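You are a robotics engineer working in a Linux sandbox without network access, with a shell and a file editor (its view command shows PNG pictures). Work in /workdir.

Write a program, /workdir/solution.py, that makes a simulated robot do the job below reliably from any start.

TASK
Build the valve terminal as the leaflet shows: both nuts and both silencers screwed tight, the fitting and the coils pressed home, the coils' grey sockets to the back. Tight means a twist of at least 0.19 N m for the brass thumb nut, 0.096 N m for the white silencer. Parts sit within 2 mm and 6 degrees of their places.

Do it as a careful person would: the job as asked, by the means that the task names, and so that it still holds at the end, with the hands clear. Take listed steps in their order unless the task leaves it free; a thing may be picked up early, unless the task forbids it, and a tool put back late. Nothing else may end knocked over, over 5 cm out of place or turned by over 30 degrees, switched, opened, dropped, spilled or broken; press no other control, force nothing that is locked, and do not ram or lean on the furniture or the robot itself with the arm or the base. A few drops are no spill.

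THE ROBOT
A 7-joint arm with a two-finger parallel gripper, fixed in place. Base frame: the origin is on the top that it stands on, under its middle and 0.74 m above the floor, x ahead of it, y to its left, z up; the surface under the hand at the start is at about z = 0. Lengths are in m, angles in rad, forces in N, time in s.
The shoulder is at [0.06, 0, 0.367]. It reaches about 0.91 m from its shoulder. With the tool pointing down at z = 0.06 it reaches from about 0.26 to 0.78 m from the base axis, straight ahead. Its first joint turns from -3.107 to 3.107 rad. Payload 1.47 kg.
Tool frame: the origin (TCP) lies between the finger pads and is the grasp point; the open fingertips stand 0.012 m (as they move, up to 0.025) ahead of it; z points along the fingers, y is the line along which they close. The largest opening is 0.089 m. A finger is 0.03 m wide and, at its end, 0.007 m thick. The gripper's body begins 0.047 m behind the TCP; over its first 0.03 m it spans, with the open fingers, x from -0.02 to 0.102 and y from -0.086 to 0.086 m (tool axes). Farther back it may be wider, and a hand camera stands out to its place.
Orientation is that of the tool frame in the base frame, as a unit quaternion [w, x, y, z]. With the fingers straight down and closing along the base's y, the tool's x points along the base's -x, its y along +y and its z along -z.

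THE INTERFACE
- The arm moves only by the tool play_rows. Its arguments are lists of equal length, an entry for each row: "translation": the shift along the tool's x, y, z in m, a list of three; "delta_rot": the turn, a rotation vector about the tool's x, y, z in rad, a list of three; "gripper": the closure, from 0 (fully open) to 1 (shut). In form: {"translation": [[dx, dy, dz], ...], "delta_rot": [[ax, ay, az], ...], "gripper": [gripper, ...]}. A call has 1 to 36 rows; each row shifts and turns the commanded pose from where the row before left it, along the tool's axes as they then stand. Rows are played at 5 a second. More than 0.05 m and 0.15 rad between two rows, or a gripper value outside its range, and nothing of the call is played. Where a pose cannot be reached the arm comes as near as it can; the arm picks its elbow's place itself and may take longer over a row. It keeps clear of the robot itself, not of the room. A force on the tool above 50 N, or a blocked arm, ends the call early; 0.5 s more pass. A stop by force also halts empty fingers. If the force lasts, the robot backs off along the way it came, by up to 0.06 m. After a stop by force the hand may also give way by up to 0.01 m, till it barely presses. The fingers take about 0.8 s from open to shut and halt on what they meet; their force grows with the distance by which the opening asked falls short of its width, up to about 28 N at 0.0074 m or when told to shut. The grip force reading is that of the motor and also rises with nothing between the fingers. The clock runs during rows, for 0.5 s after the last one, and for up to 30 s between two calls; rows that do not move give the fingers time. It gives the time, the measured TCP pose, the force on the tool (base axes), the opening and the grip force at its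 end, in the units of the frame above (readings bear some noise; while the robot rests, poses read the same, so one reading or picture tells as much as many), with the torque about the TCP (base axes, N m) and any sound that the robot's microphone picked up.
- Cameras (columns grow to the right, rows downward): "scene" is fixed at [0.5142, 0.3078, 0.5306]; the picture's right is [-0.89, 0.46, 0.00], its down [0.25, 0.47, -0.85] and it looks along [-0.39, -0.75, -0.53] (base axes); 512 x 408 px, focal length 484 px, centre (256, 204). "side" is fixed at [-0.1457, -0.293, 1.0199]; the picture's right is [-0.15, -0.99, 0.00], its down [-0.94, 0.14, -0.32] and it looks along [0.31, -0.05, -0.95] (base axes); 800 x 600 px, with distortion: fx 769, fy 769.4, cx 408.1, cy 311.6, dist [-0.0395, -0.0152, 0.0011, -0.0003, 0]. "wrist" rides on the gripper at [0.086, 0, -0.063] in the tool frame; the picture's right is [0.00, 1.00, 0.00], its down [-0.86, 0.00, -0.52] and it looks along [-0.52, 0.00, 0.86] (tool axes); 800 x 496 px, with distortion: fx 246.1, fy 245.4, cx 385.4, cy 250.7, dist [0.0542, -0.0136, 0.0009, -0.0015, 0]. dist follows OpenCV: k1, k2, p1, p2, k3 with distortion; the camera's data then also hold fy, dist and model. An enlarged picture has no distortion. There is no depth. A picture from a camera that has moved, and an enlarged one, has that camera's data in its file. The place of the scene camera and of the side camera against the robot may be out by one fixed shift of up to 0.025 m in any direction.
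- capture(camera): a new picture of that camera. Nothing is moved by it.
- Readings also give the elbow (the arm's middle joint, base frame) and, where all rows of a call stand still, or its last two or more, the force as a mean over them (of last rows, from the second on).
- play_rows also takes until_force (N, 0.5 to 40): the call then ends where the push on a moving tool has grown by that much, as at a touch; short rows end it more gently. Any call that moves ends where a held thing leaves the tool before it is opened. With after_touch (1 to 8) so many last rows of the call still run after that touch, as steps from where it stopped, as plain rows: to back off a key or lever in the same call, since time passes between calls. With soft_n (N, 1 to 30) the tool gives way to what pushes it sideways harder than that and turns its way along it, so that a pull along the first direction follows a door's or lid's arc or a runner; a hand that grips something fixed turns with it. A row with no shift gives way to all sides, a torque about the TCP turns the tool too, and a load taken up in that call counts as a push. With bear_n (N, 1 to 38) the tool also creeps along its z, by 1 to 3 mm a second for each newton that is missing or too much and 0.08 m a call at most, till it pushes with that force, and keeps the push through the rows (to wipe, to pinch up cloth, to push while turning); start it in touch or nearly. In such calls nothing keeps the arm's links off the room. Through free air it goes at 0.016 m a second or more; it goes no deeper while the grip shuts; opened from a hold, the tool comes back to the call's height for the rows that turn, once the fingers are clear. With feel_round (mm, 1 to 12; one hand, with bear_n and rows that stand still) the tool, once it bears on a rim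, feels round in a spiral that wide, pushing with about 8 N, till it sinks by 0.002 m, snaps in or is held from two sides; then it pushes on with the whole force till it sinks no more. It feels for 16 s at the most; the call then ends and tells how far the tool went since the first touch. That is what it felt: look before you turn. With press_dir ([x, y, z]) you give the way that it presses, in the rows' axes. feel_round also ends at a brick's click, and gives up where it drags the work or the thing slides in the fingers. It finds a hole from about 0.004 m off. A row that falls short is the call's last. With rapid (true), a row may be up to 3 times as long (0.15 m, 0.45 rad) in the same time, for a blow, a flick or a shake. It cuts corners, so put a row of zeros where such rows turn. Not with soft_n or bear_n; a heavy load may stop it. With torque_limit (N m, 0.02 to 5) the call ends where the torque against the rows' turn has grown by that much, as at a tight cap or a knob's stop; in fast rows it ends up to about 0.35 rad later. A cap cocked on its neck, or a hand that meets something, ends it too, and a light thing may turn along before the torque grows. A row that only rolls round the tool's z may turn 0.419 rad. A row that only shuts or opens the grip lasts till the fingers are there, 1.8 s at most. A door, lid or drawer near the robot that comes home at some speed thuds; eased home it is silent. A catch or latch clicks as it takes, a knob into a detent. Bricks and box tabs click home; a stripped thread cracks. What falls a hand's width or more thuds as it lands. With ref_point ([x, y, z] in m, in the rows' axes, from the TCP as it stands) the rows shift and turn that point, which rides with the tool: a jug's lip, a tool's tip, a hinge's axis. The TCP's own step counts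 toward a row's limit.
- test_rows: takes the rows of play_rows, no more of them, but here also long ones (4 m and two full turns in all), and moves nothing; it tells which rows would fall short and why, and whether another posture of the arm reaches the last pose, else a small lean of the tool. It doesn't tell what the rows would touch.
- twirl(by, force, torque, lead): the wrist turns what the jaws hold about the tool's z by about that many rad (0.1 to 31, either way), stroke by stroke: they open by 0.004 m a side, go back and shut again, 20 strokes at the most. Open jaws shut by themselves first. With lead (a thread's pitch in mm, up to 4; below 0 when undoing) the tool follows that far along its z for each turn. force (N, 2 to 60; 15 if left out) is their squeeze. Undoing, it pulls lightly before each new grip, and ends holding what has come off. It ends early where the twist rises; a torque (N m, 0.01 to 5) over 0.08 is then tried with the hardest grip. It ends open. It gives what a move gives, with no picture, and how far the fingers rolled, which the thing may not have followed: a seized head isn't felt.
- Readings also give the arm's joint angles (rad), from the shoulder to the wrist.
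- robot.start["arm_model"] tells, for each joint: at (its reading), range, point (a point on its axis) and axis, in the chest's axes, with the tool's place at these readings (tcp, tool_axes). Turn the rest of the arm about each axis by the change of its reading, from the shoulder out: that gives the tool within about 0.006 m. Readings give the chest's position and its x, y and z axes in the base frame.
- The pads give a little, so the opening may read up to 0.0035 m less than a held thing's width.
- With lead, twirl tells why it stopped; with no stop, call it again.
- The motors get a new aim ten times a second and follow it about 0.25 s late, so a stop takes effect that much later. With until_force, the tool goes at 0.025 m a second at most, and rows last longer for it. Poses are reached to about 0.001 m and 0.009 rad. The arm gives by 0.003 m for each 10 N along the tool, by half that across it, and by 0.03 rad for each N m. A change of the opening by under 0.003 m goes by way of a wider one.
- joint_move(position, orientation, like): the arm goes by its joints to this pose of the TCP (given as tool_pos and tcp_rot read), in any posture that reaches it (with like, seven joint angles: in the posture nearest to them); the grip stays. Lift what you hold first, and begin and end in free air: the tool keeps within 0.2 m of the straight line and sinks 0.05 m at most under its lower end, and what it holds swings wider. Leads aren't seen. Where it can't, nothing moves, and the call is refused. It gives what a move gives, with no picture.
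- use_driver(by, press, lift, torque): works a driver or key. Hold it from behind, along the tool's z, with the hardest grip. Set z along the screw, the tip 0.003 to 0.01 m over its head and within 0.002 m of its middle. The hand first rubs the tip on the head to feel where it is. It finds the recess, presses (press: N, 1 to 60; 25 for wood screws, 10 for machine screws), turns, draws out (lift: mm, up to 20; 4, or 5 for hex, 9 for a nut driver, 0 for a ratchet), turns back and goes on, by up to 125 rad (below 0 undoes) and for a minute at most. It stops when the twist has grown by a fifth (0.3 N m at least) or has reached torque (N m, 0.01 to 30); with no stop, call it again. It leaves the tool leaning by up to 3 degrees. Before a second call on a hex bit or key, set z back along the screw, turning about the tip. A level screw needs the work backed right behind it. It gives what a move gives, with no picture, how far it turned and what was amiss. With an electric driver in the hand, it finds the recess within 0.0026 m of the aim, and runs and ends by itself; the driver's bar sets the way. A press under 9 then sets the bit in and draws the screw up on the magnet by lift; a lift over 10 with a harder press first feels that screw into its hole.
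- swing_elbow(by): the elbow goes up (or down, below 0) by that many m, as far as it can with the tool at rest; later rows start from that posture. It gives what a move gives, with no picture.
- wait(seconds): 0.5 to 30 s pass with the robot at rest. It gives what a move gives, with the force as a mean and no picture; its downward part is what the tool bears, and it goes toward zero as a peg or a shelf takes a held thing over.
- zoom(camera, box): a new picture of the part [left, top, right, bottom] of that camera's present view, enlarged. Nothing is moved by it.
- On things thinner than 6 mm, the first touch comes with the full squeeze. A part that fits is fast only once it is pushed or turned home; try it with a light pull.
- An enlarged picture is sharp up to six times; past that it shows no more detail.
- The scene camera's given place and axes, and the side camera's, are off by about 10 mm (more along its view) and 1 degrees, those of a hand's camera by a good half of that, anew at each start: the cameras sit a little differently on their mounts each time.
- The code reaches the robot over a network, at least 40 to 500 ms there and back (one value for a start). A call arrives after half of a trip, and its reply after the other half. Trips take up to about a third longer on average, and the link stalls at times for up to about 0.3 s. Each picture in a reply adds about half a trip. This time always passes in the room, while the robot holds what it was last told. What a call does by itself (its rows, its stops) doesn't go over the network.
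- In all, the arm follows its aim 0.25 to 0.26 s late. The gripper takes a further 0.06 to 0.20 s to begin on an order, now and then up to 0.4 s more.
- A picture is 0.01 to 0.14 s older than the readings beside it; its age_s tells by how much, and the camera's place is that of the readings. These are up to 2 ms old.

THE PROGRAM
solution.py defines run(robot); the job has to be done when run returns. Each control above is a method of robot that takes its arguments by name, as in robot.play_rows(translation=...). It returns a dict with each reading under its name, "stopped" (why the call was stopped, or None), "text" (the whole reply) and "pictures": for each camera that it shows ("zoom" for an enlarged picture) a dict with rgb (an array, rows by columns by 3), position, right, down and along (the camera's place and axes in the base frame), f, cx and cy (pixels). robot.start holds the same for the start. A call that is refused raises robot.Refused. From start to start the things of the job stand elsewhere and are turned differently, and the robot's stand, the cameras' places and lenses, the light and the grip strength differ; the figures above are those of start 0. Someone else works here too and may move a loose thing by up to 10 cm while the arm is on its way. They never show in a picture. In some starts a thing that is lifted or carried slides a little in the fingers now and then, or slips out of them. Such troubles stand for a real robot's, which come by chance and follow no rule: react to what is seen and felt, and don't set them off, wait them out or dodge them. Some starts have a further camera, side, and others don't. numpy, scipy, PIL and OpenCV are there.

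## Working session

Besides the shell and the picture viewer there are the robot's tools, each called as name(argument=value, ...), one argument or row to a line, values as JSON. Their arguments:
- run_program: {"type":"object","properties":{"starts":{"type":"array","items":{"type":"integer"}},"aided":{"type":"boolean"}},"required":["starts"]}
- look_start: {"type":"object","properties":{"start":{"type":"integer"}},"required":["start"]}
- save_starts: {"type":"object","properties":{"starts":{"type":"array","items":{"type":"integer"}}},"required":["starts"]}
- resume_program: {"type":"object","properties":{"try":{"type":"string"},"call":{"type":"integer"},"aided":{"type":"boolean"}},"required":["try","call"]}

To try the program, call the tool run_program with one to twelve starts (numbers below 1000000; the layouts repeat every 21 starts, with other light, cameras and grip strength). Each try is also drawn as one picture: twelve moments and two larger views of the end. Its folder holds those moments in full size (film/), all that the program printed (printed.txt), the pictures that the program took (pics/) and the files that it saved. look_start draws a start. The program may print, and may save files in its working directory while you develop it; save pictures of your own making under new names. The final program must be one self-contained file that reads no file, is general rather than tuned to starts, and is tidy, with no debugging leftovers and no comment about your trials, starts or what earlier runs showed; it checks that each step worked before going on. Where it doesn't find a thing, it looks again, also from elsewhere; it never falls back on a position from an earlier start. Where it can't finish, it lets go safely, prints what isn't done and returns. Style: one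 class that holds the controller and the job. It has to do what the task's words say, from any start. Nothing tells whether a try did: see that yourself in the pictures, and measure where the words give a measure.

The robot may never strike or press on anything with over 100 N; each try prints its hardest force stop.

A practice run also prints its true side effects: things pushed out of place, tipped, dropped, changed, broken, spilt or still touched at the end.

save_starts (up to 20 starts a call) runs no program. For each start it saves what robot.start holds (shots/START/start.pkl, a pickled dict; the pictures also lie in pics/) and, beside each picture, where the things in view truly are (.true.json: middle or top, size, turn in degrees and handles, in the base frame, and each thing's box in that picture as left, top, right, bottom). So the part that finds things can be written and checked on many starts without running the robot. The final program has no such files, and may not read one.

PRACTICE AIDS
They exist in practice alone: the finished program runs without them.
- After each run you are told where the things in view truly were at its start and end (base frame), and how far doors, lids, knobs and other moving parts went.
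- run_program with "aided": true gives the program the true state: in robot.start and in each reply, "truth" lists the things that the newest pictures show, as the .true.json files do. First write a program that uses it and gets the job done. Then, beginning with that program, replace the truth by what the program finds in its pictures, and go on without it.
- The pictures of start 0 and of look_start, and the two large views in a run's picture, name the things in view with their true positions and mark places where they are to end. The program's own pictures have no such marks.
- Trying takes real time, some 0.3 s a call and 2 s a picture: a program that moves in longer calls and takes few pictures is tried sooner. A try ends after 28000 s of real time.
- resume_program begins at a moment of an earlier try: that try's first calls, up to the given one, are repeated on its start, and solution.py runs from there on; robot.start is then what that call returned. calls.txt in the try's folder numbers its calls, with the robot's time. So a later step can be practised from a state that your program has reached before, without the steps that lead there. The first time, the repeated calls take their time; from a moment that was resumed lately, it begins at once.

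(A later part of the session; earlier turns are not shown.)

```bash
cd /workdir; cat dev/src/30_find.py dev/src/35_grip.py
```

```text
# Finding things by their colours

NEUTRAL = ('grey', 'steel', 'white', 'black', 'hole')
COLOURS = NEUTRAL + ('brass', 'red', 'blue', 'green', 'teal', 'tray')
CHART_SIZE, CHART_ORIGIN = (1300, 1150), (650, 650)


def ramp(values, zero, one):
    return np.clip((values - zero) / (one - zero), 0, 1)


def hues(rgb):
    """Red and blue against green, and the brightness, all as logarithms."""
    red, green, blue = np.moveaxis(np.log(rgb.astype(np.float32) + 5), -1, 0)
    return np.stack([red - green, blue - green, green], -1)


def paint(view, things, shape, corner=(0, 0)):
    """A picture of the bodies as the view would show them, as numbers of COLOURS counted from one."""
    labels = np.zeros(shape, np.uint8)
    for thing in things:
        eye = moved(inv(thing.pose), view.pose[:3, 3])
        for solid in sorted(thing.solids, key=lambda solid: (solid.colour == 'hole', -norm(solid.middle - eye))):
            if solid.colour != 'hole' or (eye[2] > solid.middle[2]) == (solid.middle[2] > 1):
                pixels = np.clip(project(view, moved(thing.pose, solid.corners)) - corner, -9999, 9999)
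                cv2.fillConvexPoly(labels, cv2.convexHull(np.round(pixels * 16).astype(np.int32)),
                                   COLOURS.index(solid.colour) + 1, shift=4)
    return labels


def disc(radius):
    return cv2.getStructuringElement(cv2.MORPH_ELLIPSE, (2 * radius + 1, 2 * radius + 1))


def grown(mask, by):
    return cv2.dilate(mask.astype(np.uint8), disc(by)) > 0


def plan_view(view, chart, grey, table):
    """The view redrawn from straight above on the chart's millimetre grid, split into colours."""
    width, height = view.size
    corners = moved(chart, onto_plane(view, [(0, 0), (width, 0), (0, height), (width, height)], 0))[:, :2]
    eye = moved(chart, view.pose[:3, 3])
    low = np.clip(np.maximum(corners.min(0), eye[:2] - 150 - eye[2] / 2), 0, np.array(CHART_SIZE) - 8).astype(int)
    high = np.clip(np.minimum(corners.max(0), eye[:2] + 150 + eye[2] / 2), low + 8, CHART_SIZE).astype(int)
    lens = np.array([[view.focal, 0, view.centre[0], 0], [0, view.focal, view.centre[1], 0], [0, 0, 1, 0]])
    homography = (lens @ inv(chart @ view.pose) @ level(*low))[:, [0, 1, 3]]

    def redrawn(image):
        return cv2.warpPerspective(image, homography, (high - low).tolist(),
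                                   flags=cv2.INTER_LINEAR | cv2.WARP_INVERSE_MAP)

    blurred = cv2.GaussianBlur(view.rgb.astype(np.float32), (0, 0), max(.7, view.focal / eye[2] / 2.5))
    plan = Record(source=view, focal=eye[2], centre=eye[:2] - low, window=np.s_[low[1]:high[1], low[0]:high[0]],
                  pose=inv(chart) @ frame(eye) @ np.diag([1., 1, -1, 1]), size=high - low)
    plan.valid = redrawn(np.uint8(~grown(paint(view, [view.fingers], (height, width)), 5)) * 255) == 255
    seen = hues(redrawn(blurred))
    hue, toward_table = seen[..., :2] - np.float32(grey[:2]), np.float32(table - grey)[:2]
    red, blue = hue[..., 0], hue[..., 1]
    pale = ramp(np.hypot(red, blue), .34, .24)
    like_table = ramp(hue @ toward_table / (toward_table @ toward_table), .4, .8)
    bare = plan.valid & (pale * like_table > .9)
    light = seen[..., 2] - np.float32(np.median(seen[..., 2][bare]) if bare.mean() > .1 else table[2])
    dark = ramp(light, -.8, -1.15)
    plan.tints = {name: np.uint8(255 * tint) * plan.valid for name, tint in dict(
        table=pale * like_table * ramp(light, -1.25, -.95),
        grey=pale * (1 - like_table) * (1 - dark),
        steel=ramp(np.hypot(red, blue), .5, .36) * (.9 - .55 * like_table * ramp(light, -.3, -.12)),
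        white=pale * (1 - like_table) * ramp(light, -.4, -.05),
        black=dark * ramp(np.hypot(red, blue), .4, .28),
        hole=ramp(light, -.6, -1),
        brass=ramp(blue, -.2, -.45) * ramp(red, -.1, .05),
        red=ramp(red, .25, .45) * ramp(blue, -.45, -.25),
        blue=ramp(blue - red, .4, .62) * ramp(blue, .22, .36),
        green=ramp(red, -.28, -.45) * ramp(blue, -.17, -.3),
        tray=ramp(red, -.17, -.26) * ramp(blue, .36, .26)).items()}
    plan.tints['teal'] = cv2.subtract(plan.tints['tray'], plan.tints['green'])
    plan.ground = np.maximum(plan.tints['table'], plan.tints['teal'])
    return plan


def explain(plan, known, taken):
    """Counts the known bodies as ground, and keeps the colours of the taken ones from passing for another part's."""
    plan.known = grown(paint(plan, known, plan.valid.shape), 2)
    labels = paint(plan, taken, plan.valid.shape)
    plan.open = {'ground': plan.ground + np.uint8(128) * ~plan.valid}
    plan.open['ground'][plan.known] = 242
    for code, name in enumerate(COLOURS, 1):
        plan.open[name] = plan.tints[name].copy()
        plan.open[name][grown(labels, 1) if name in NEUTRAL else grown(labels == code, 3)] //= 3


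def seeds(plan, colour, size):
    """Pixels where the plan view has a patch of that colour, about that many mm across, with ground around it."""
    angles = np.arange(24) * np.pi / 12
    kept = []
    for pixel in peaks(cv2.GaussianBlur(np.float32(plan.open[colour]), (0, 0), size / 3), 107, size + 1)[:, ::-1]:
        ring = pixel + (10 + size) * np.c_[np.cos(angles), np.sin(angles)]
        if sample(plan.open['ground'], ring[None]).mean() > 128 and all(
                norm(pixel - other) > 1.2 * size for other in kept):
            kept.append(pixel)
    return kept


def obliqueness(plan, points):
    """How slantwise the plan view sees these points; infinite unless it shows them all."""
    pixels = project(plan, points)
    if not inside(plan, pixels).all() or not plan.valid[tuple(pixels[:, ::-1].astype(int).T)].all():
        return np.inf
    return norm(pixels.mean(0) - plan.centre) / plan.focal


def likeness(plan, thing, reach):
    """How well the colours fit a body that may be shifted by up to reach mm, and its best pose."""
    middle = moved(thing.pose, middle_of(thing.solids))
    pixels = project(plan, moved(thing.pose, corners_of(thing.solids)))
    corner = np.floor(pixels.min(0)).astype(int) - 7
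    size = np.ceil(pixels.max(0)).astype(int) + 7 - corner
    labels = paint(plan, [thing], size[::-1], corner)
    masks = {COLOURS[code - 1]: labels == code for code in np.unique(labels) if code}
    shares = {name: mask.sum() ** (.3 if name == 'hole' else .45) for name, mask in masks.items()}
    shares = {name: share / sum(shares.values()) for name, share in shares.items()}
    masks['ground'], shares['ground'] = grown(labels, 6) & ~grown(labels, 2), 1
    crop = np.float32(np.c_[np.eye(2), reach - corner])
    scores = np.prod([(.1 + .9 * cv2.matchTemplate(
        np.float32(cv2.warpAffine(plan.open[name], crop, (size + 2 * reach).tolist(), flags=cv2.INTER_NEAREST)),
        np.float32(mask / mask.sum() / 255), cv2.TM_CCORR)) ** shares[name] for name, mask in masks.items()], axis=0)
    _, score, _, best = cv2.minMaxLoc(scores)
    shift = onto_plane(plan, [project(plan, middle) + best - reach], middle[2])[0] - middle
    return score, frame(shift) @ thing.pose


def lying(solids, turn):
    """The pose of a body turned over like this, resting on the level with its middle above the origin."""
    pose = frame(turn=np.radians(turn)) @ frame(-middle_of(solids))
    return raised(pose, -moved(pose, corners_of(solids))[:, 2].min())


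def match(plan, name, pixel, floor, tumble, reach):
    """The best score and pose of a part that lies like this with its telling patch near the pixel."""
    solids, period = KINDS[name].solids, KINDS[name].period
    rest = raised(lying(solids, tumble), floor)
    mark = moved(rest, KINDS[name].mark[2])
    if rest[2, 2] ** 2 < .5:
        period = 2 * np.pi
    step = min(np.radians(20), 20 / np.ptp(corners_of(solids), axis=0).max())

    def best(yaws, spot, pivot, reach):
        return max((likeness(plan, body(solids, level(*spot[:2], 0, yaw) @ level(*-pivot[:2]) @ rest), reach) + (yaw,)
                    for yaw in yaws), key=lambda result: result[0])

    score, pose, yaw = best(np.arange(0, period + 1e-3, step), onto_plane(plan, [pixel], mark[2])[0], mark, reach)
    if score > .3:
        yaws = yaw + step * np.linspace(-.6, .6, 7) if period else [0]
        score, pose, yaw = best(yaws, moved(pose, middle_of(solids)), np.zeros(3), 6)
    return score, pose


def variants(thing, eye, rises, tilts):
    """A body brought nearer to the eye by each of the rises and, if it lies, propped up by each of the tilts."""
    middle, hinge = moved(thing.pose, middle_of(thing.solids)), np.cross(UP, thing.pose[:3, 2])
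    return [body(thing.solids, nudged(thing.pose, np.r_[unit(eye - middle) * rise, unit(hinge) * tilt], middle))
            for rise, tilt in product(rises, tilts if norm(hinge) > .5 else (0,))]


def freedom_of(name, pose, height=.3):
    """How far a fit may shift and turn a part that lies on something."""
    spin, lean = .1 if KINDS[name].period else 1e-4, .003
    if pose[2, 2] ** 2 < .9:
        spin, lean, height = .15, .15, max(height, 3)
    return 4, 4, height, lean, lean, spin


# Ways to take hold

PITCHES = np.radians((0, 8, -8, 16, -16, 25, -25, 33, -33, 45, 57))
LEEWAYS = ((0, 7, 3), (1.5, 4.5, 2), (4, 2.5, 1))   # cost, room between pad and part, room around the fingers


def grasps(part):
    """Every pose of the hand that has the part between its pads, with a cost that favours plain ones."""
    kind, up = KINDS[part.name], part.pose[:3, 2]
    for rank, hold in enumerate(kind.pinches):
        if hold.bite < 1 and 5 < part.pose[2, 3] < DECK - 5:
            continue
        across = part.pose[:3, hold.axis] if kind.period else np.cross(up, UP)
        if not kind.period and abs(up[2]) > .97:
            yaws = np.arange(24) * np.pi / 12
        elif abs(across[2]) < .2:
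            yaws = np.arctan2(across[1], across[0]) + np.array([-.5, .5]) * np.pi
        else:
            continue
        point = moved(part.pose, hold.point)
        leans = list(product(PITCHES, [0], (0, 6, -6, 11, -11), [0]))
        if up[2] < .7:
            leans += product(np.radians((57, -33)), [0], (0, 2, -2, 4, -4, 6, -6), (1.5, 3, 5, 6.5))
        elif kind.period and hold.width < 25 and hold.bite > 3:
            leans += product(PITCHES[:5], (-.24, .24), [0], [2.4])
        for yaw, (pitch, roll, side, short) in product(yaws, leans):
            hand = (hand_frame(point, yaw, pitch) @ frame(turn=(roll, 0, 0))
                    @ frame((-side, 0, hold.bite - short - tip_ahead(hold.width))))
            cost = (rank * .7 + abs(pitch) * 5 + abs(roll) * 21 + (abs(side) + short) * .4
                    + abs(wrap(yaw - azimuth_of(point))) * .4)
            yield cost, Record(hand=hand, hold=hold, side=side, roll=roll)


def gripped(part, hand, hold):
    """The part's pose in the tool frame once the pads have centred it and squared it up."""
    pose = inv(hand) @ part.pose
    pivot, pads = moved(pose, hold.point), np.array([0., 1, 0])
    across = pose[:3, hold.axis] if KINDS[part.name].period else unit(pads - pose[:3, 2] * pose[1, 2])
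    return nudged(pose, np.r_[0, -pivot[1], 0, np.cross(across * np.sign(across[1]), pads)], pivot)


def rested(solids, grip, quarters):
    """The hand's pose that rests a held part on the level above the origin, that many quarter turns from upright."""
    pitch = np.arctan2(grip[0, 2], -grip[2, 2])
    hand = hand_frame((0, 0, 0), 0, pitch - quarters * np.sign(pitch) * np.pi / 2)
    corners = moved(hand @ grip, corners_of(solids))
    return frame((*-corners.mean(0)[:2], -corners[:, 2].min())) @ hand


def sag(hand, gap):
    """How far the hand reaches below the table's top."""
    return -moved(hand, np.r_[finger_points(gap), PALM_POINTS + (0, 0, 3)])[:, 2].min()
```

```bash
cd /workdir; cat dev/src/40_job.py
```

```text
FULL_OPENING = 88.7
CRUISE = 345
TALLEST_PART = 60
STROKE = 2.8


def cramped(joints):
    """Whether the upper arm leans back toward the robot's own mast, where it has no room."""
    return -1.68 < joints[0] < -.7 and joints[1] < -.55


class ValveTerminalJob:
    """Controls the arm and does the job. A step that fails raises RuntimeError and is then tried anew."""

    def __init__(self, robot):
        self.robot = robot
        self.reading = robot.start
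        self.bias = np.zeros(6)
        self.aim = self.tool()
        self.opening, self.snapped = FULL_OPENING, False
        model, chest = robot.start['arm_model'], np.array(robot.start['chest position'])
        self.joint_zero, self.joint_range = np.array(model['at']), np.array(model['range'])
        self.joint_points, self.joint_axes = (model['point'] + chest) * 1000, unit(np.array(model['axis']))
        self.tool_zero = frame((model['tcp'] + chest) * 1000, turn_of(np.array(model['tool_axes']).T))
        self.lens = robot.start['pictures']['wrist']
        self.mount = inv(self.aim) @ self.camera_of(self.lens)
        self.mount_error = np.eye(4)
        self.stand = body(STAND, np.eye(4))
        self.manifold = self.chart = self.grey = self.table = None
        self.clutter = np.ones(CHART_SIZE[::-1], bool)
        self.loose, self.mounted, self.held = [], [], None
        self.last_seen, self.hunches, self.failed_grasps = {}, [], []

    # Readings and kinematics

    def call(self, control, **arguments):
        self.reading = {**self.reading, 'stopped': None, **getattr(self.robot, control)(**arguments)}
        self.snapped |= 'heard: snap' in self.reading['text']
        self.note('>', control, self.tool()[:3, 3], self.reading['ft_force'], self.gap(), self.reading['stopped'], [l for l in self.reading['text'].split('\n') if 'heard' in l], brief='heard' not in self.reading['text'])
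        return self.reading

    def tool(self):
        """The tool's pose as read, corrected by how the camera last saw itself."""
        turn = Rotation.from_quat(np.roll(self.reading['tcp_rot'], -1)).as_rotvec()
        position = np.array(self.reading['tool_pos']) * 1000
        return nudged(frame(position, turn), self.bias, position)

    def joints(self):
        return np.array(self.reading['joint angles'])

    def gap(self):
        return self.reading['finger_gap'] * 1000

    def forward(self, joints):
        """The tool's pose, and a point and the axis of each joint."""
        chain, points, axes = np.eye(4), [], []
        for point, axis, angle in zip(self.joint_points, self.joint_axes, joints - self.joint_zero):
            points.append(moved(chain, point))
            axes.append(chain[:3, :3] @ axis)
            link = frame(turn=axis * angle)
            link[:3, 3] = point - link[:3, :3] @ point
            chain = chain @ link
        return chain @ self.tool_zero, np.array(points), np.array(axes)

    def posture(self, pose, like=None, margin=.08, slack=.003):
        """Joint angles for a pose, near the given ones or with the elbow upright; None if it is out of reach."""
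        azimuth = azimuth_of(pose[:3, 3])
        joints = np.array([azimuth, .2, 0, 1.9, 0, 1, wrap(azimuth - yaw_of(pose))]) if like is None else like
        low, high = self.joint_range.T + [[margin], [-margin]]
        ease = np.array([1, 1, .3, 1, .6, 1, 1])
        for _ in range(25):
            now, points, axes = self.forward(joints)
            error = np.r_[(pose[:3, 3] - now[:3, 3]) / 1000, turn_of(pose @ inv(now))]
            if norm(error) < 2e-4:
                break
            slopes = np.r_[np.cross(axes, now[:3, 3] - points).T / 1000, axes.T] * ease
            step = ease * (slopes.T @ np.linalg.solve(slopes @ slopes.T + 1e-4 * np.eye(6), error))
            joints = joints + step * min(1, .4 / np.abs(step).max())
            joints = np.r_[np.clip(joints, low, high)[:6], wrap(joints[6])]
        return joints if norm(error) < slack and low[6] <= joints[6] <= high[6] else None

    # Moves

    def play(self, shifts, turns, **options):
        closure = float(np.clip(1 - self.opening / FULL_OPENING, 0, 1))
        return self.call('play_rows', translation=shifts, delta_rot=turns, gripper=[closure] * len(shifts), **options)

    def stay(self, rows, **options):
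        return self.play([[0, 0, 0]] * rows, [[0, 0, 0]] * rows, **options)

    def open_to(self, opening):
        self.opening = min(opening, FULL_OPENING)
        self.stay(3)

    def glide(self, place, step=40, **options):
        """Takes the tool to a place in a straight line; tells whether it got there without a stop."""
        shift = place - self.aim[:3, 3]
        count = int(np.clip(np.ceil(norm(shift) / step), 1, 36))
        row = self.aim[:3, :3].T @ shift / count / 1000
        stopped = self.play([row.tolist()] * count, [[0, 0, 0]] * count, **options)['stopped']
        if stopped:
            shift = unit(shift) * (unit(shift) @ (self.tool() - self.aim)[:3, 3])
        self.aim = frame(shift) @ self.aim
        self.check_hold()
        return not stopped

    def rise(self, by, **options):
        return self.glide(self.aim[:3, 3] + by * UP, **options)

    def jump(self, pose, joints):
        """Goes by the joints; tells whether it got there."""
        asked = nudged(pose, -self.bias, pose[:3, 3])
        orientation = np.roll(Rotation.from_matrix(asked[:3, :3]).as_quat(), 1)
        try:
            reply = self.call('joint_move', position=(asked[:3, 3] / 1000).tolist(),
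                              orientation=orientation.tolist(), like=joints.tolist())
        except self.robot.Refused as refusal:
            self.note('refused', pose[:3, 3], joints, str(refusal)[:150])
            return False
        self.aim = self.tool() if reply['stopped'] else pose
        self.check_hold()
        if reply['stopped']:
            raise RuntimeError('the arm was stopped on its way')
        return True

    def settle(self, pose, within=.3):
        """Goes to a pose close by, and aims past it for as long as the joints stick short of it."""
        aim = pose
        for _ in range(5):
            if not self.jump(aim, self.joints()):
                raise RuntimeError('a pose was out of reach')
            miss = np.r_[(pose - self.tool())[:3, 3], turn_of(pose @ inv(self.tool()))]
            self.note('miss', miss[:3], miss[3:] * 1e3, brief=True)
            if norm(miss * (1, 1, .3, 20, 20, 50)) < within:
                break
            aim = nudged(aim, .8 * miss * (np.abs(miss) > (.1, .1, .2, .002, .002, .002)), aim[:3, 3])

    def check_hold(self):
        """Notices when the held part is gone; it then lies somewhere along the last move."""
        if self.held and self.gap() < self.held.gap - 4:
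            held, self.held = self.held, None
            way = self.tool()[:2, 3] - held.spot
            self.last_seen[held.name] = np.linspace(held.spot, held.spot + way, 1 + round(norm(way) / 150))
            self.open_to(held.gap + 4)
            raise RuntimeError(f'the {held.name} slipped out of the fingers')
        if self.held:
            self.held.spot = self.tool()[:2, 3]

    # Room for the arm

    def relief(self, *but):
        """The heights over the chart, as a function of the margin by which everything is widened.

        What the camera could not name counts as a tall part, and as a leaflet's slope toward the back.
        The chart's rim is taken for a wall.
        """
        clutter = cv2.morphologyEx(np.uint8(self.clutter), cv2.MORPH_OPEN, disc(3))
        heights = clutter * np.float32(TALLEST_PART)
        back = np.s_[CHART_ORIGIN[1] + 150:]
        depth = np.cumsum(clutter[back], axis=0, dtype=np.float32)
        _, patches, sizes, _ = cv2.connectedComponentsWithStats(clutter[back])
        leaflet = (clutter[back] > 0) & (sizes[:, 4] > 12000)[patches] | (depth > 70)
        np.copyto(heights[back], np.minimum(4 + 2.1 * depth, 272), where=leaflet)
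        heights[CHART_ORIGIN[1] + 450:] = heights[:, CHART_ORIGIN[0] + 585:] = 2000
        for thing in self.things(*but):
            for solid in thing.solids:
                corners = moved(self.chart @ thing.pose, solid.corners)
                outline = cv2.convexHull(np.round(corners[:, :2]).astype(np.int32))
                left, top, width, height = cv2.boundingRect(outline)
                patch = heights[max(top, 0):max(top + height, 0), max(left, 0):max(left + width, 0)]
                if patch.size:
                    drawn = cv2.fillConvexPoly(np.zeros_like(patch), outline - np.maximum((left, top), 0),
                                               float(corners[:, 2].max() + 1.5))
                    np.maximum(patch, drawn, out=patch)
        return lru_cache(maxsize=None)(
            lambda margin: cv2.dilate(heights, disc(margin) if margin < 5 else np.ones((2 * margin + 1,) * 2)))

    def depth_in(self, heights, points):
        """How far the deepest of these points lies under the relief."""
        columns, rows = np.clip(moved(self.chart, points)[:, :2] + .5, 0, np.array(CHART_SIZE) - 1).astype(int).T
        return (heights[rows, columns] - points[:, 2]).max()

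    def arm_points(self, joints):
        """The tool's pose, and points on the underside of the forearm and the wrist."""
        pose, points, _ = self.forward(joints)
        spine = np.r_[np.linspace(points[3], points[5], 9)[2:], np.linspace(points[6], moved(pose, (0, 0, -190)), 3)]
        ball = unit(lattice((-1, 0, 1), (-1, 0, 1), (-1, 0))) * 52
        points = (spine[:, None] + ball).reshape(-1, 3)
        return pose, points[norm(points[:, :2] - SHOULDER, axis=1) > 95]

    def shortfall(self, relief, joints, gap):
        """How much higher the arm and its load must be to pass over everything, also over a part put there unseen."""
        pose, arm = self.arm_points(joints)
        carried = [finger_points(round(gap))[::5], PALM_POINTS]
        if self.held:
            carried.append(moved(self.held.grip, skin(self.held.solids, 10)))
        points = np.r_[arm, moved(pose, np.concatenate(carried))]
        return max(self.depth_in(relief(15), points), TALLEST_PART - points[:, 2].min()) + 14

    def reachable(self, relief, pose, gap):
        """Whether the arm can come straight down to this pose."""
        flange = moved(pose, (0, 0, -150))
        if norm(flange[:2] - SHOULDER) < 165 + 12 * abs(wrap(yaw_of(pose) - azimuth_of(flange))):
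            return False
        joints = self.posture(pose)
        if joints is None or self.depth_in(relief(15), self.arm_points(joints)[1]) > 0:
            return False
        for height in (90, 145, 200, 330):
            joints = self.posture(raised(pose, max(0, height - pose[2, 3])), joints)
            if joints is None or (height != 200 and cramped(joints)):
                return False
            if height >= 200 and self.shortfall(relief, joints, gap) < 0:
                return True
        return False

    def route(self, relief, pose, swing):
        """The lowest clear way to above a pose: the rise at the start and the joints to pass, or None.

        With swing, the way leads round the shoulder at that radius.
        """
        height = min(self.aim[2, 3], pose[2, 3])
        while height < 480:
            start, goal = (raised(end, max(0, height - end[2, 3])) for end in (self.aim, pose))
            stops = [self.posture(start, self.joints(), -.1, slack=.05), self.posture(goal, margin=.04)]
            if any(joints is None for joints in stops):
                return None
            if swing:
                stops[1:1] = [self.posture(hand_frame((*from_shoulder(swing, joints[0]), max(height, 200)), joints[0]))
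                              for joints in stops]
                if any(joints is None for joints in stops):
                    return None
            legs = [np.linspace(one, other, 2 + int(np.abs((other - one) * (30, 30, 10, 20, 8, 8, 5)).max()))
                    for one, other in zip(stops, stops[1:])]
            if any(cramped(joints) for leg in legs for joints in (leg[-1:] if cramped(leg[0]) else leg)):
                return None
            need = max(self.shortfall(relief, joints, self.gap()) for joints in np.concatenate(legs))
            if need < 0:
                passes = [np.linspace(one, other, 2 + int(abs(other[0] - one[0])))[1:]
                          for one, other in zip(stops, stops[1:])]
                return start[2, 3] - self.aim[2, 3], np.concatenate(passes), goal
            height += need + 4
        return None

    def travel(self, pose):
        """Goes up and across to above a pose, as low as is clear; tells whether it got there."""
        relief = self.relief()
        for swing in (0, 330, 280, 215):
            route = self.route(relief, pose, swing)
            if route:
                rise, passes, goal = route
                if rise > .5 and not self.rise(rise):
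                    raise RuntimeError('the hand could not rise')
                return (all(self.jump(self.forward(joints)[0], joints) for joints in passes[:-1])
                        and self.jump(goal, passes[-1]))
        self.note('no route', pose[:3, 3], self.joints(), self.aim[:3, 3])
        return False

    def lower_to(self, pose):
        if self.aim[2, 3] > pose[2, 3] + 1 and not self.glide(pose[:3, 3], step=4, until_force=6):
            raise RuntimeError('the hand met something on its way down')

    # Looking

    @staticmethod
    def camera_of(picture):
        axes = np.array([picture['right'], picture['down'], picture['along']]).T
        return frame(np.array(picture['position']) * 1000, turn_of(axes))

    def look(self, point, width):
        """An enlarged wrist picture about that many mm wide around the point."""
        local = moved(inv(self.tool() @ self.mount @ self.mount_error), point)
        lens, size = self.lens, np.array(self.lens['rgb'].shape[1::-1])
        matrix = np.array([[lens['f'], 0, lens['cx']], [0, lens.get('fy', lens['f']), lens['cy']], [0, 0, 1]])
        middle = cv2.projectPoints(local[None], np.zeros(3), np.zeros(3), matrix,
                                   np.array(lens.get('dist', np.zeros(5)), float))[0].ravel()
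        half = size * np.clip(lens['f'] * width / max(local[2], 1) / size[0], 1 / 6, .9) / 2
        middle = np.clip(middle, half + 1, size - half - 1)
        picture = self.call('zoom', camera='wrist', box=np.r_[middle - half, middle + half].tolist())['pictures']['zoom']
        given, read = self.camera_of(picture), self.tool()
        hand = given @ inv(self.mount)
        if self.manifold:
            self.bias += np.r_[(hand - read)[:3, 3], turn_of(hand @ inv(read))]
            self.aim = hand @ inv(read) @ self.aim
        return Record(rgb=picture['rgb'], size=np.array(picture['rgb'].shape[1::-1]),
                      focal=picture['f'], centre=np.array([picture['cx'], picture['cy']]),
                      smooth=np.log(cv2.GaussianBlur(picture['rgb'].astype(np.float32), (0, 0), 1) + 20),
                      given=given, pose=given @ self.mount_error, hand=hand, read=read,
                      fingers=body(finger_solids(round(self.gap())), hand))

    def look_at(self, thing):
        corners = moved(thing.pose, corners_of(thing.solids))
        return self.look(corners.mean(0), 170 + 1.5 * norm(np.ptp(corners, axis=0)))

    def camera_over(self, spot, height, turn):
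        return hand_frame((*spot, height), azimuth_of(spot) + turn, .26) @ frame(-self.mount[:3, 3])

    def hover_over(self, spot, lowest, first_turn=0):
        """Takes the camera as straight above a spot, and as near to the given height, as is clear."""
        relief, refusals = self.relief(), 0
        toward = unit(self.manifold.pose[:2, 3] - spot)
        for pull, height, turn in product((0, 40, 80, 130, 200), np.arange(lowest, 440, 50),
                                          first_turn + np.array([0, 1.2, -1.2, 2.3, -2.3])):
            pose = self.camera_over(spot + pull * toward, height, turn)
            joints = self.posture(pose) if norm(pose[:2, 3] - SHOULDER) > 215 else None
            if joints is not None and not cramped(joints) and self.shortfall(relief, joints, self.gap()) < 0:
                if self.travel(pose):
                    self.lower_to(pose)
                    return True
                refusals += 1
                if refusals > 3:
                    break
        return False

    def overlook(self, spot, width, lowest, first_turn=0):
        return self.look(np.r_[spot, 10], width) if self.hover_over(spot, lowest, first_turn) else None

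    def locate_manifold(self):
        """Looks for the manifold from well above everything, first near and straight ahead."""
        self.rise(max(0, CRUISE + 40 - self.aim[2, 3]))
        for radius, azimuth in product((420, 330, 540), (-.3, .35, -.95, 0, -.6, .8, -1.4)):
            spot = from_shoulder(radius, azimuth)
            view = self.glance(spot, 520)
            rough = find_manifold(view) if view else None
            if rough is not None and self.calibrate(rough):
                return
        raise RuntimeError('the manifold was not found')

    def glance(self, spot, width):
        pose = self.camera_over(from_shoulder(max(norm(spot - SHOULDER), 455), azimuth_of(spot)), CRUISE + 90, 0)
        joints = self.posture(pose)
        return self.look(np.r_[spot, 0], width) if joints is not None and self.jump(pose, joints) else None

    def calibrate(self, rough):
        """Views the manifold from all round, which gives its pose, its grey and the camera's true mount."""
        view = self.glance(rough[:2, 3], 400)
        rough = find_manifold(view) if view else None
        if rough is None:
            return False
        table = np.median(hues(view.rgb[::8, ::8]).reshape(-1, 3), 0)
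        sightings = []
        for turn, place in ((-2.5, (-50, 0, 190)), (-1.25, (50, -15, 135)), (0, (0, 15, 200)),
                            (1.25, (-50, -15, 135)), (2.5, (50, 0, 150))):
            place = moved(level(*rough[:2, 3], 0, yaw_of(rough)), place)
            pose = hand_frame(place, azimuth_of(place) + turn) @ frame((-25, 0, 0))
            joints = self.posture(pose)
            if joints is None or not self.jump(pose, joints):
                continue
            view = self.look(moved(rough, (0, 0, DECK)), 330)
            seen = find_manifold(view)
            if seen is not None:
                seen, support = fit(body(MANIFOLD, seen), [view], [], (5, 5, 5, .02, .02, .03))
                self.note('cal', turn, seen[:3, 3], support, view=view, pose=seen)
                deck = project(view, moved(seen, lattice(np.arange(-110, 110, 4), np.arange(-28, 28, 4), [DECK])))
                sightings.append(Record(pose=seen, edges=trace(view, body(MANIFOLD, seen), [], .6),
                                        grey=np.median(hues(sample(view.rgb, deck[None]))[0], 0)))
        sightings = max(([one for one in sightings if norm(turn_of(inv(one.pose) @ other.pose)) < .2]
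                         for other in sightings), key=len, default=[])
        if len(sightings) >= 3:
            first = sightings[0].pose
            mount_error, pose, scatter = adjust_mount(sightings, level(*first[:2, 3], 0, yaw_of(first)))
            self.note('mount', mount_error[:3, 3], turn_of(mount_error) * 1e3, pose[:2, 3], yaw_of(pose), scatter)
            if scatter < .4:
                self.mount = given_mount([one.edges.view for one in sightings])
                self.note('given', self.mount[:3, 3], turn_of(self.mount) * 1e3)
                self.mount_error, self.manifold = mount_error, body(MANIFOLD + MANIFOLD_TRIM, pose)
                self.chart = level(*CHART_ORIGIN) @ inv(pose)
                self.grey, self.table = np.median([one.grey for one in sightings], 0), table
                return True
        self.rise(CRUISE - self.aim[2, 3])
        return False
```

```bash
cd /workdir; cat dev/src/50_world.py dev/src/60_work.py
```

```text
    # What is where

    def parts(self, name):
        return [part for part in self.loose + self.mounted if part.name == name]

    def missing(self, name):
        return KINDS[name].count - len(self.parts(name)) - bool(self.held and self.held.name == name)

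    def things(self, *but):
        return [thing for thing in [self.manifold, self.stand] + self.loose + self.mounted
                if not any(thing is other for other in but)]

    def forget(self, part):
        self.loose = [other for other in self.loose if other is not part]
        self.last_seen[part.name] = [part.pose[:2, 3]]

    def survey(self):
        """Looks over the whole table, and then closer wherever a missing part might be."""
        spots = [(-375, -140), (-375, 140), (-125, 140), (-125, -140), (125, -140), (125, 140), (375, 140), (375, -140)]
        views = [self.overlook(moved(self.manifold.pose, (*spot, 0))[:2], 660, CRUISE + 60) for spot in spots]
        self.hunches, visited = [], []
        self.take_in([view for view in views if view], sure=1.4)
        while len(visited) < 12 and any(map(self.missing, PARTS)):
            spots = [part.pose[:2, 3] for _, part in sorted(self.hunches, key=lambda hunch: -hunch[0])
                     if self.missing(part.name) and self.has_room(part)] + self.unexplained()
            spots = [spot for spot in spots if all(norm(spot - other) > 50 for other in visited)]
            if not spots:
                break
            visited.append(spots[0])
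            self.look_over(spots[0], 300, 220)

    def look_over(self, spot, width, height, turn=0, thorough=False):
        view = self.overlook(spot, width, height, turn)
        if view:
            self.take_in([view], 1.08 if turn else 1.2, thorough)

    def unexplained(self):
        """The small patches on the table that belong to nothing known."""
        clutter = cv2.morphologyEx(np.uint8(self.clutter), cv2.MORPH_OPEN, disc(2))
        _, _, sizes, middles = cv2.connectedComponentsWithStats(clutter)
        return [moved(inv(self.chart), (*middle, 0))[:2] for middle, area in zip(middles, sizes[:, 4])
                if 40 < area < 12000 and (np.abs(middle - CHART_ORIGIN) < (560, 330)).all()]

    def take_in(self, views, sure=1.2, thorough=False):
        """Brings the list of loose parts and the chart of the table up to date with these views."""
        plans = [plan_view(view, self.chart, self.grey, self.table) for view in views]
        for plan in plans:
            self.note('view', view=plan.source)
            explain(plan, self.things(), [])
        for part in self.loose:
            if plans and not self.still_there(part, plans):
                self.forget(part)
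        self.search(plans, FURNITURE, 1)
        self.search(plans, PARTS, max(sure, 1.3))
        self.search(plans, PARTS, sure, tumbled=True)
        if thorough:
            self.search(plans, PARTS, sure, tumbled=True, on_top=True)
        free, shown = np.zeros((2, *self.clutter.shape), bool)
        for plan in plans:
            explain(plan, self.things(), [])
            shown[plan.window] |= plan.valid & ~plan.known
            free[plan.window] |= (plan.ground > 76) & ~plan.known
            self.clutter[plan.window][plan.known & plan.valid] = False
        self.clutter[shown] = ~free[shown]

    def still_there(self, part, plans):
        corners = moved(part.pose, corners_of(part.solids))
        plan = min(plans, key=lambda plan: obliqueness(plan, corners))
        if obliqueness(plan, corners) > .8 or covered(corners, plan.pose[:3, 3], self.things(part)).mean() > .3:
            return True
        score, part.pose = likeness(plan, part, 4)
        self.note('still', part.name, score) if score < .6 else None
        return score > .5

    def floor_at(self, spot):
        """The height of what a part would lie on at this spot."""
        floors = [(self.manifold, DECK)] + [(part, corners_of(part.solids)[:, 2].max())
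                                            for part in self.parts('rest') + self.parts('holder')]
        for thing, top in floors:
            if (np.abs(moved(inv(thing.pose), spot))[:2] < thing.solids[0].corners.max(0)[:2]).all():
                return top
        return 0

    def search(self, plans, names, least, tumbled=False, on_top=False):
        """Looks for those parts that are missing, on the table or else on and against the manifold."""
        names, guesses = [name for name in names if self.missing(name)], []
        for plan in plans if names else []:
            explain(plan, self.things(), self.things(self.manifold) if on_top else self.things())
            for name in names:
                colour, size, mark, reach = KINDS[name].mark
                pixels = seeds(plan, colour, size)
                if on_top:
                    spots = lattice(np.arange(-135, 136, 30), (-45, -15, 15, 45), [DECK + 10])
                    pixels, reach = project(plan, moved(self.manifold.pose, spots)), max(reach, 16)
                for pixel in pixels:
                    spot = onto_plane(plan, [pixel], mark[2])[0]
                    settled = any(merit > 1.4 and norm((moved(part.pose, mark) - spot)[:2]) < reach
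                                  for merit, part in guesses if part.name == name)
                    if not settled and obliqueness(plan, spot + lattice((-15, 15), (-15, 15), [0])) < .85:
                        guesses += self.guess(plan, name, pixel, self.floor_at(spot), tumbled, reach)
        for merit, part in sorted(guesses, key=lambda guess: -guess[0]):
            if self.missing(part.name) and self.has_room(part):
                if merit > least:
                    self.loose.append(part)
                    self.note('found', part.name, merit, part.pose[:3, 3], part.pose[2, 2])
                elif merit > .9 and part.name in PARTS:
                    self.hunches.append((merit, part))

    def has_room(self, part):
        """Whether a part could lie there without being inside something else."""
        middle = moved(inv(self.manifold.pose) @ part.pose, middle_of(part.solids))
        return not (any((solid.normals @ middle < solid.levels + (6 if solid.colour == 'blue' else 0)).all()
                        for solid in self.manifold.solids)
                    or any(overlap(part, other) for other in self.loose + self.mounted
                           if (other.name in FURNITURE) == (part.name in FURNITURE)))

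    def guess(self, plan, name, pixel, floor, tumbled, reach):
        """Each way that a part could lie or lean at this pixel, with its merit by colours and edges."""
        kind, guesses = KINDS[name], []
        for tumble in (UPRIGHT, *kind.tumbles) if tumbled else [UPRIGHT]:
            score, pose = match(plan, name, pixel, floor, tumble, reach)
            if score > .48 and obliqueness(plan, moved(pose, corners_of(kind.solids))) < 1:
                starts = variants(body(kind.solids, pose), plan.pose[:3, 3], (0,), (0, .4, -.4) if score > .6 else (0,))
                pose, support = best_of(fit(start, [plan.source], self.things(), freedom_of(name, pose))
                                        for start in starts)
                score = max(score, likeness(plan, body(kind.solids, pose), 1)[0]) if any(tumble) else score
                self.note('guess', name, tumble, pose[:3, 3], pose[2, 2], score, support)
                guesses.append((score + support - .1 * any(tumble), Record(name=name, solids=kind.solids, pose=pose)))
        return guesses

    def find(self, name):
        """A loose part of this sort, freshly seen from above, and that view."""
        places = self.places_to_look(name)
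        for _ in range(30):
            known = [part for part in self.loose if part.name == name]
            if known:
                part = min(known, key=self.distance_from_manifold)
                view = self.inspect(part)
                if view:
                    return part, view
            else:
                place = next(places, None)
                if place is None:
                    break
                self.look_over(*place, thorough=True)
        raise LookupError(f'no {name} was found')

    def places_to_look(self, name):
        """Where a part was last, what is unexplained and the manifold; after a new survey all again, from the side."""
        lasts = self.last_seen.get(name, [self.manifold.pose[:2, 3]])
        for turn in (0, 1.6):
            for spot in lasts:
                yield spot, 400, 300, turn
            for spot in sorted(self.unexplained(), key=lambda spot: norm(spot - lasts[0]))[:6]:
                yield spot, 300, 220, turn
            for x in (-80, 80):
                yield moved(self.manifold.pose, (x, 0, 0))[:2], 320, 240, turn
            if not turn:
                self.survey()
                yield self.manifold.pose[:2, 3], 500, 350, -1.6

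    def distance_from_manifold(self, part):
        return norm(np.maximum(np.abs(moved(inv(self.manifold.pose), part.pose[:3, 3]))[:2] - (140, 34), 0))

    def inspect(self, part):
        """Looks at a part from close above and refines its pose; forgets it if it is not what lies there."""
        view = self.overlook(moved(part.pose, middle_of(part.solids))[:2], 290, 200)
        if view is None:
            raise RuntimeError(f'the {part.name} could not be viewed')
        self.take_in([view])
        if any(part is other for other in self.loose):
            part.pose, support = fit(part, [view], self.things(part), freedom_of(part.name, part.pose))
            self.note('inspect', part.name, part.pose[:3, 3], support, view=view, pose=part.pose, name=part.name)
            on_table = part.pose[2, 2] > .998 and abs(part.pose[2, 3]) < 2 and self.distance_from_manifold(part) > 15
            if support < (.5 if on_table else .8):
                support = self.triangulate(part, view)
            if support > .35:
                return view
            self.forget(part)
            self.take_in([view], thorough=True)
        return None

    def triangulate(self, part, view):
        """Finds a part's height and lean with a second picture from the side; tells how well both fit."""
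        middle, eye = moved(part.pose, middle_of(part.solids)), view.pose[:3, 3]
        aside = np.cross(UP, unit(middle - (*SHOULDER, 0)))[:2] * np.sign(-azimuth_of(middle))
        views = [view, self.look_at(part)] if self.hover_over(eye[:2] + 80 * aside, 200) else [view]
        freedom = np.maximum(freedom_of(part.name, part.pose, 3), (0, 0, 0, .05, .05, 0))
        starts = variants(part, eye, (0, 5, -5, 10, -10, -15), (0, .22, -.22, .44, -.44))
        pose, support = best_of(fit(start, views, self.things(part), freedom) for start in starts)
        part.pose = level(*pose[:3, 3], yaw_of(pose)) if pose[2, 2] > .998 else pose
        self.note('stereo', part.name, part.pose[:3, 3], np.degrees(np.arccos(pose[2, 2])), support, view=views[-1], pose=part.pose, name=part.name)
        return support

    # Planning

    def hand_fits(self, fingers_relief, palm_relief, hand, width, room, margin):
        """Whether the hand has room at this pose, both open and shut on a part."""
        return (self.depth_in(palm_relief(6), moved(hand, PALM_POINTS)) < -3
                and all(self.depth_in(fingers_relief(margin), moved(hand, finger_points(round(gap)))) < -.4
                        for gap in (width + 2 * room, width)))

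    def seating(self, relief, name, at, grip, width, strict=False):
        """The best seat pose for a part held like this and the room that the fingers have to open there, or None.

        Planning is strict, so that the grip may come out a little different.
        """
        kind, options = KINDS[name], []
        early = 3.5 if kind.snaps or kind.torque else min(kind.entered - kind.seated + .5, 6.3)
        for yaw in np.arange(0, 2 * np.pi - .01, kind.period or np.pi / 8):
            seat = level(*at, kind.seated, yaw)
            hand = raised(self.manifold.pose @ seat @ inv(grip), early + 1.5 * (not strict))
            twist = abs(wrap(yaw_of(hand) - azimuth_of(hand[:3, 3])))
            options += [(cost + twist, seat, hand, room, margin) for cost, room, margin in LEEWAYS[:3 - strict]]
        for _, seat, hand, room, margin in sorted(options, key=lambda option: option[0]):
            if self.hand_fits(relief, relief, hand, width, room, margin) and self.reachable(relief, hand, width):
                return seat, room
        return None

    def plan(self, part, at=None, *ignored):
        """The best grasp of a part, or None. It serves to seat the part, or else to set it down elsewhere.

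        A part is set down as few quarter turns from upright as can be, so a toppled one comes up step by step.
        """
        kind, around, whole = KINDS[part.name], self.relief(part, *ignored), self.relief(*ignored)
        if at and not any(self.seating(around, part.name, at, inv(grasp.hand), grasp.hold.width, strict=True)
                          for _, grasp in grasps(Record(name=part.name, pose=np.eye(4)))
                          if grasp.hand[2, 2] < -.999):
            return None
        options, beyond = [], set()
        for cost, grasp in grasps(part):
            grasp.grip = gripped(part, grasp.hand, grasp.hold)
            lean = abs(np.degrees(np.arctan2(grasp.grip[0, 2], -grasp.grip[2, 2])))
            uses = [(False, quarters) for quarters in range(3) if abs(lean - 90 * quarters) < 62]
            if at and part.pose[2, 2] > .998 and not grasp.roll and not (kind.torque and (grasp.side or lean > 2.5)):
                uses.append((True, -1))
            cost += 6 * sum(norm(grasp.hand[:3, :3] - hand[:3, :3]) < .7 and norm(grasp.hand - hand) < 20
                            for hand in self.failed_grasps)
            options += [(cost + extra + 10 * quarters + 2 * max(quarters, 0), grasp, to_seat, quarters, room, margin)
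                        for to_seat, quarters in uses for extra, room, margin in LEEWAYS]
        for cost, grasp, to_seat, quarters, room, margin in sorted(options, key=lambda option: option[0]):
            bearing, width = grasp.hand[:3, :3].tobytes(), grasp.hold.width
            if bearing in beyond or not self.hand_fits(around, whole, grasp.hand, width, room, margin):
                continue
            drop = sag(rested(part.solids, grasp.grip, quarters), round(width))
            if not to_seat and drop > (8 if quarters or part.name == 'plate' else -.6):
                continue
            if not self.reachable(whole, grasp.hand, width + 2 * room):
                beyond.add(bearing)
            elif not to_seat or self.seating(around, part.name, at, grasp.grip, width, strict=True):
                self.note('plan', part.name, cost, quarters, 'pitch', np.degrees(np.arcsin(grasp.hand[2, 0])), 'roll', grasp.roll, 'side', grasp.side, 'room', room, 'width', width)
                return Record(to_seat=to_seat, quarters=max(quarters, 0), room=room, **vars(grasp))
        return None

    def resting_hand(self):
        """The hand's pose that rests what it holds on the origin, or has it as low as the fingers allow."""
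        hand = rested(self.held.solids, self.held.grip, self.held.quarters)
        return raised(hand, max(0, sag(hand, round(self.held.hold.width))))

    def free_spot(self):
        """The hand's pose for setting what it holds down on open table, where it can be taken up well."""
        relief, held, resting = self.relief(), self.held, self.resting_hand()
        space = cv2.distanceTransform(np.uint8(relief(1) == 0), cv2.DIST_L2, 3)
        size, options = np.ptp(corners_of(held.solids), axis=0)[:2].max() / 2, []
        for x, y in lattice(np.arange(-400, 401, 25), np.arange(-275, 151, 25)):
            spot = moved(self.manifold.pose, (x, y, 0))
            room = space[CHART_ORIGIN[1] + y, CHART_ORIGIN[0] + x] - size
            if room > 15:
                cost = (max(0, abs(norm(spot[:2] - SHOULDER) - 440) - 70) + 2 * max(0, 60 - room)
                        + .15 * np.hypot(x, y) + .15 * norm(spot[:2] - self.aim[:2, 3]))
                options += [(cost + 25 * abs(turn), level(*spot, azimuth_of(spot) + turn) @ resting)
                            for turn in (0, .8, -.8, 1.6, -1.6)]
        width, hands = held.hold.width, []
        for _, hand in sorted(options, key=lambda option: option[0])[:600]:
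            if self.hand_fits(relief, relief, raised(hand, 1.5), width, 7, 3) and self.reachable(relief, hand, width):
                hands.append(hand)
                then = held.quarters and self.plan(Record(name=held.name, solids=held.solids, pose=hand @ held.grip))
                if not held.quarters or (then and then.quarters < held.quarters) or len(hands) > 20:
                    return hand
        if not hands:
            raise RuntimeError('there is no free spot on the table')
        return hands[0]

    # Handling

    def pick(self, part, grasp, overview):
        """Looks again from just above the part, shuts the fingers on it and notes how it sits in them."""
        hold, kind = grasp.hold, KINDS[part.name]
        self.failed_grasps.append(grasp.hand)
        top = moved(part.pose, corners_of(part.solids))[:, 2].max()
        self.open_to(hold.width + 2 * grasp.room)
        hover = raised(grasp.hand, top + 5 + sag(grasp.hand, round(self.opening)))
        if not self.travel(hover):
            raise RuntimeError(f'the {part.name} could not be reached that way')
        self.lower_to(hover)
        point = moved(part.pose, hold.point)
        view = self.look_at(part)
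        pose, support = fit(part, [overview, view], self.things(part), freedom_of(part.name, part.pose, 1))
        self.note('near', part.name, (pose - part.pose)[:3, 3], support, view=view, pose=pose, name=part.name)
        if support < .3:
            raise RuntimeError(f'the {part.name} is not where it was')
        spin = turn_of(pose @ inv(part.pose))[2] if kind.period or pose[2, 2] ** 2 < .9 else 0
        hand = nudged(grasp.hand, np.r_[moved(pose, hold.point) - point, 0, 0, spin], point)
        part.pose = pose
        self.settle(raised(hand, hover[2, 3] - hand[2, 3]), .15 * grasp.room)
        self.lower_to(raised(hand, 1.5))
        self.settle(hand, .45 if kind.torque and grasp.to_seat else .9)
        if hold.bite < 1:
            self.open_to(hold.width + 5)
            self.rise(-5, step=.4, until_force=2)
        self.open_to(hold.width - 10)
        self.stay(3)
        if not -4 < self.gap() - hold.width < 2:
            self.open_to(hold.width + 2 * grasp.room)
            raise RuntimeError(f'the fingers did not shut properly on the {part.name}')
        self.forget(part)
        self.held = Record(name=part.name, solids=part.solids, grip=gripped(part, self.tool(), hold), hold=hold,
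                           gap=self.gap(), quarters=grasp.quarters, spot=point[:2])
        self.note('held', part.name, self.held.grip[:3, 3], 'gap', self.gap())
        self.failed_grasps.pop()

    def follow_slip(self):
        """Looks at the held part, and updates the grip if it has slid in the fingers. Gives the view."""
        held = self.held
        view = self.look_at(body(held.solids, self.tool() @ held.grip))

        def fitted(drop, lean, **options):
            start = nudged(held.grip, np.r_[-drop * view.hand[2, :3], 0, lean, 0], moved(held.grip, held.hold.point))
            pose, support = fit(body(held.solids, view.hand @ start), [view], [], (.5, .1, 2, .002, .04, .002),
                                view.hand[:3, :3], crosswise=True, **options)
            return inv(view.hand) @ pose, support - .4 * abs(turn_of(inv(view.hand @ held.grip) @ pose)).max()

        _, steady = fitted(0, 0, reaches=(.8, .6))
        self.note('steady', steady, view=view, pose=view.hand @ held.grip, name=held.name)
        if steady < .55:
            grip, support = best_of(fitted(*slip) for slip in product((0, 3, 6, 9, 13), (0, .15, -.15, .35, -.35)))
            self.note('slid?', (grip - held.grip)[:3, 3], turn_of(grip @ inv(held.grip)) * 57.3, support, view=view, pose=view.hand @ grip, name=held.name)
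            if support > steady + .15:
                self.note('SLIP')
                held.grip = grip
        return view

    def release(self, room):
        held, self.held = self.held, None
        self.last_seen[held.name] = [held.spot]
        self.open_to(held.hold.width + 2 * room)
        self.stay(2)

    def set_down(self):
        """Puts what the hand holds on a free spot."""
        held = self.held
        if not self.travel(raised(self.free_spot(), 15)):
            raise RuntimeError('the free spot could not be reached')
        self.follow_slip()
        hand = level(0, 0, 0, yaw_of(self.aim)) @ self.resting_hand()
        hand[:2, 3] = self.aim[:2, 3]
        self.settle(raised(hand, self.aim[2, 3] - hand[2, 3]), 2)
        if self.glide(hand[:3, 3] + 5 * UP, step=4, until_force=4):
            self.rise(-9, step=1, until_force=2.5)
        pose = self.tool() @ held.grip
        self.note('set down', held.name, pose[:3, 3], pose[2, 2])
        self.release(7)
        pose = raised(pose, -moved(pose, corners_of(held.solids))[:, 2].min())
        self.loose.append(Record(name=held.name, solids=held.solids, pose=pose))

    def move_aside(self, part):
        view = self.inspect(part)
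        grasp = self.plan(part) if view else None
        if grasp:
            self.pick(part, grasp, view)
            self.set_down()

    def fetch(self, name, at):
        """Takes a part in a grip that suits its seat, setting it down between and moving others aside if need be."""
        for _ in range(6):
            part, view = self.find(name)
            others = [other for other in self.loose if other is not part and other.name not in FURNITURE]
            blocker = next((other for other in others if overlap(other, self.manifold)), None)
            grasp = None if blocker else self.plan(part, at)
            if grasp:
                self.pick(part, grasp, view)
                if grasp.to_seat:
                    return
                self.set_down()
                continue
            near = [other for other in others
                    if norm((other.pose - part.pose)[:2, 3]) < 130 or self.distance_from_manifold(other) < 50]
            blocker = blocker or next((other for other in near if self.plan(part, at, other)), None)
            if blocker is None:
                break
            self.move_aside(blocker)
        raise RuntimeError(f'no way was found to take the {name}')
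```

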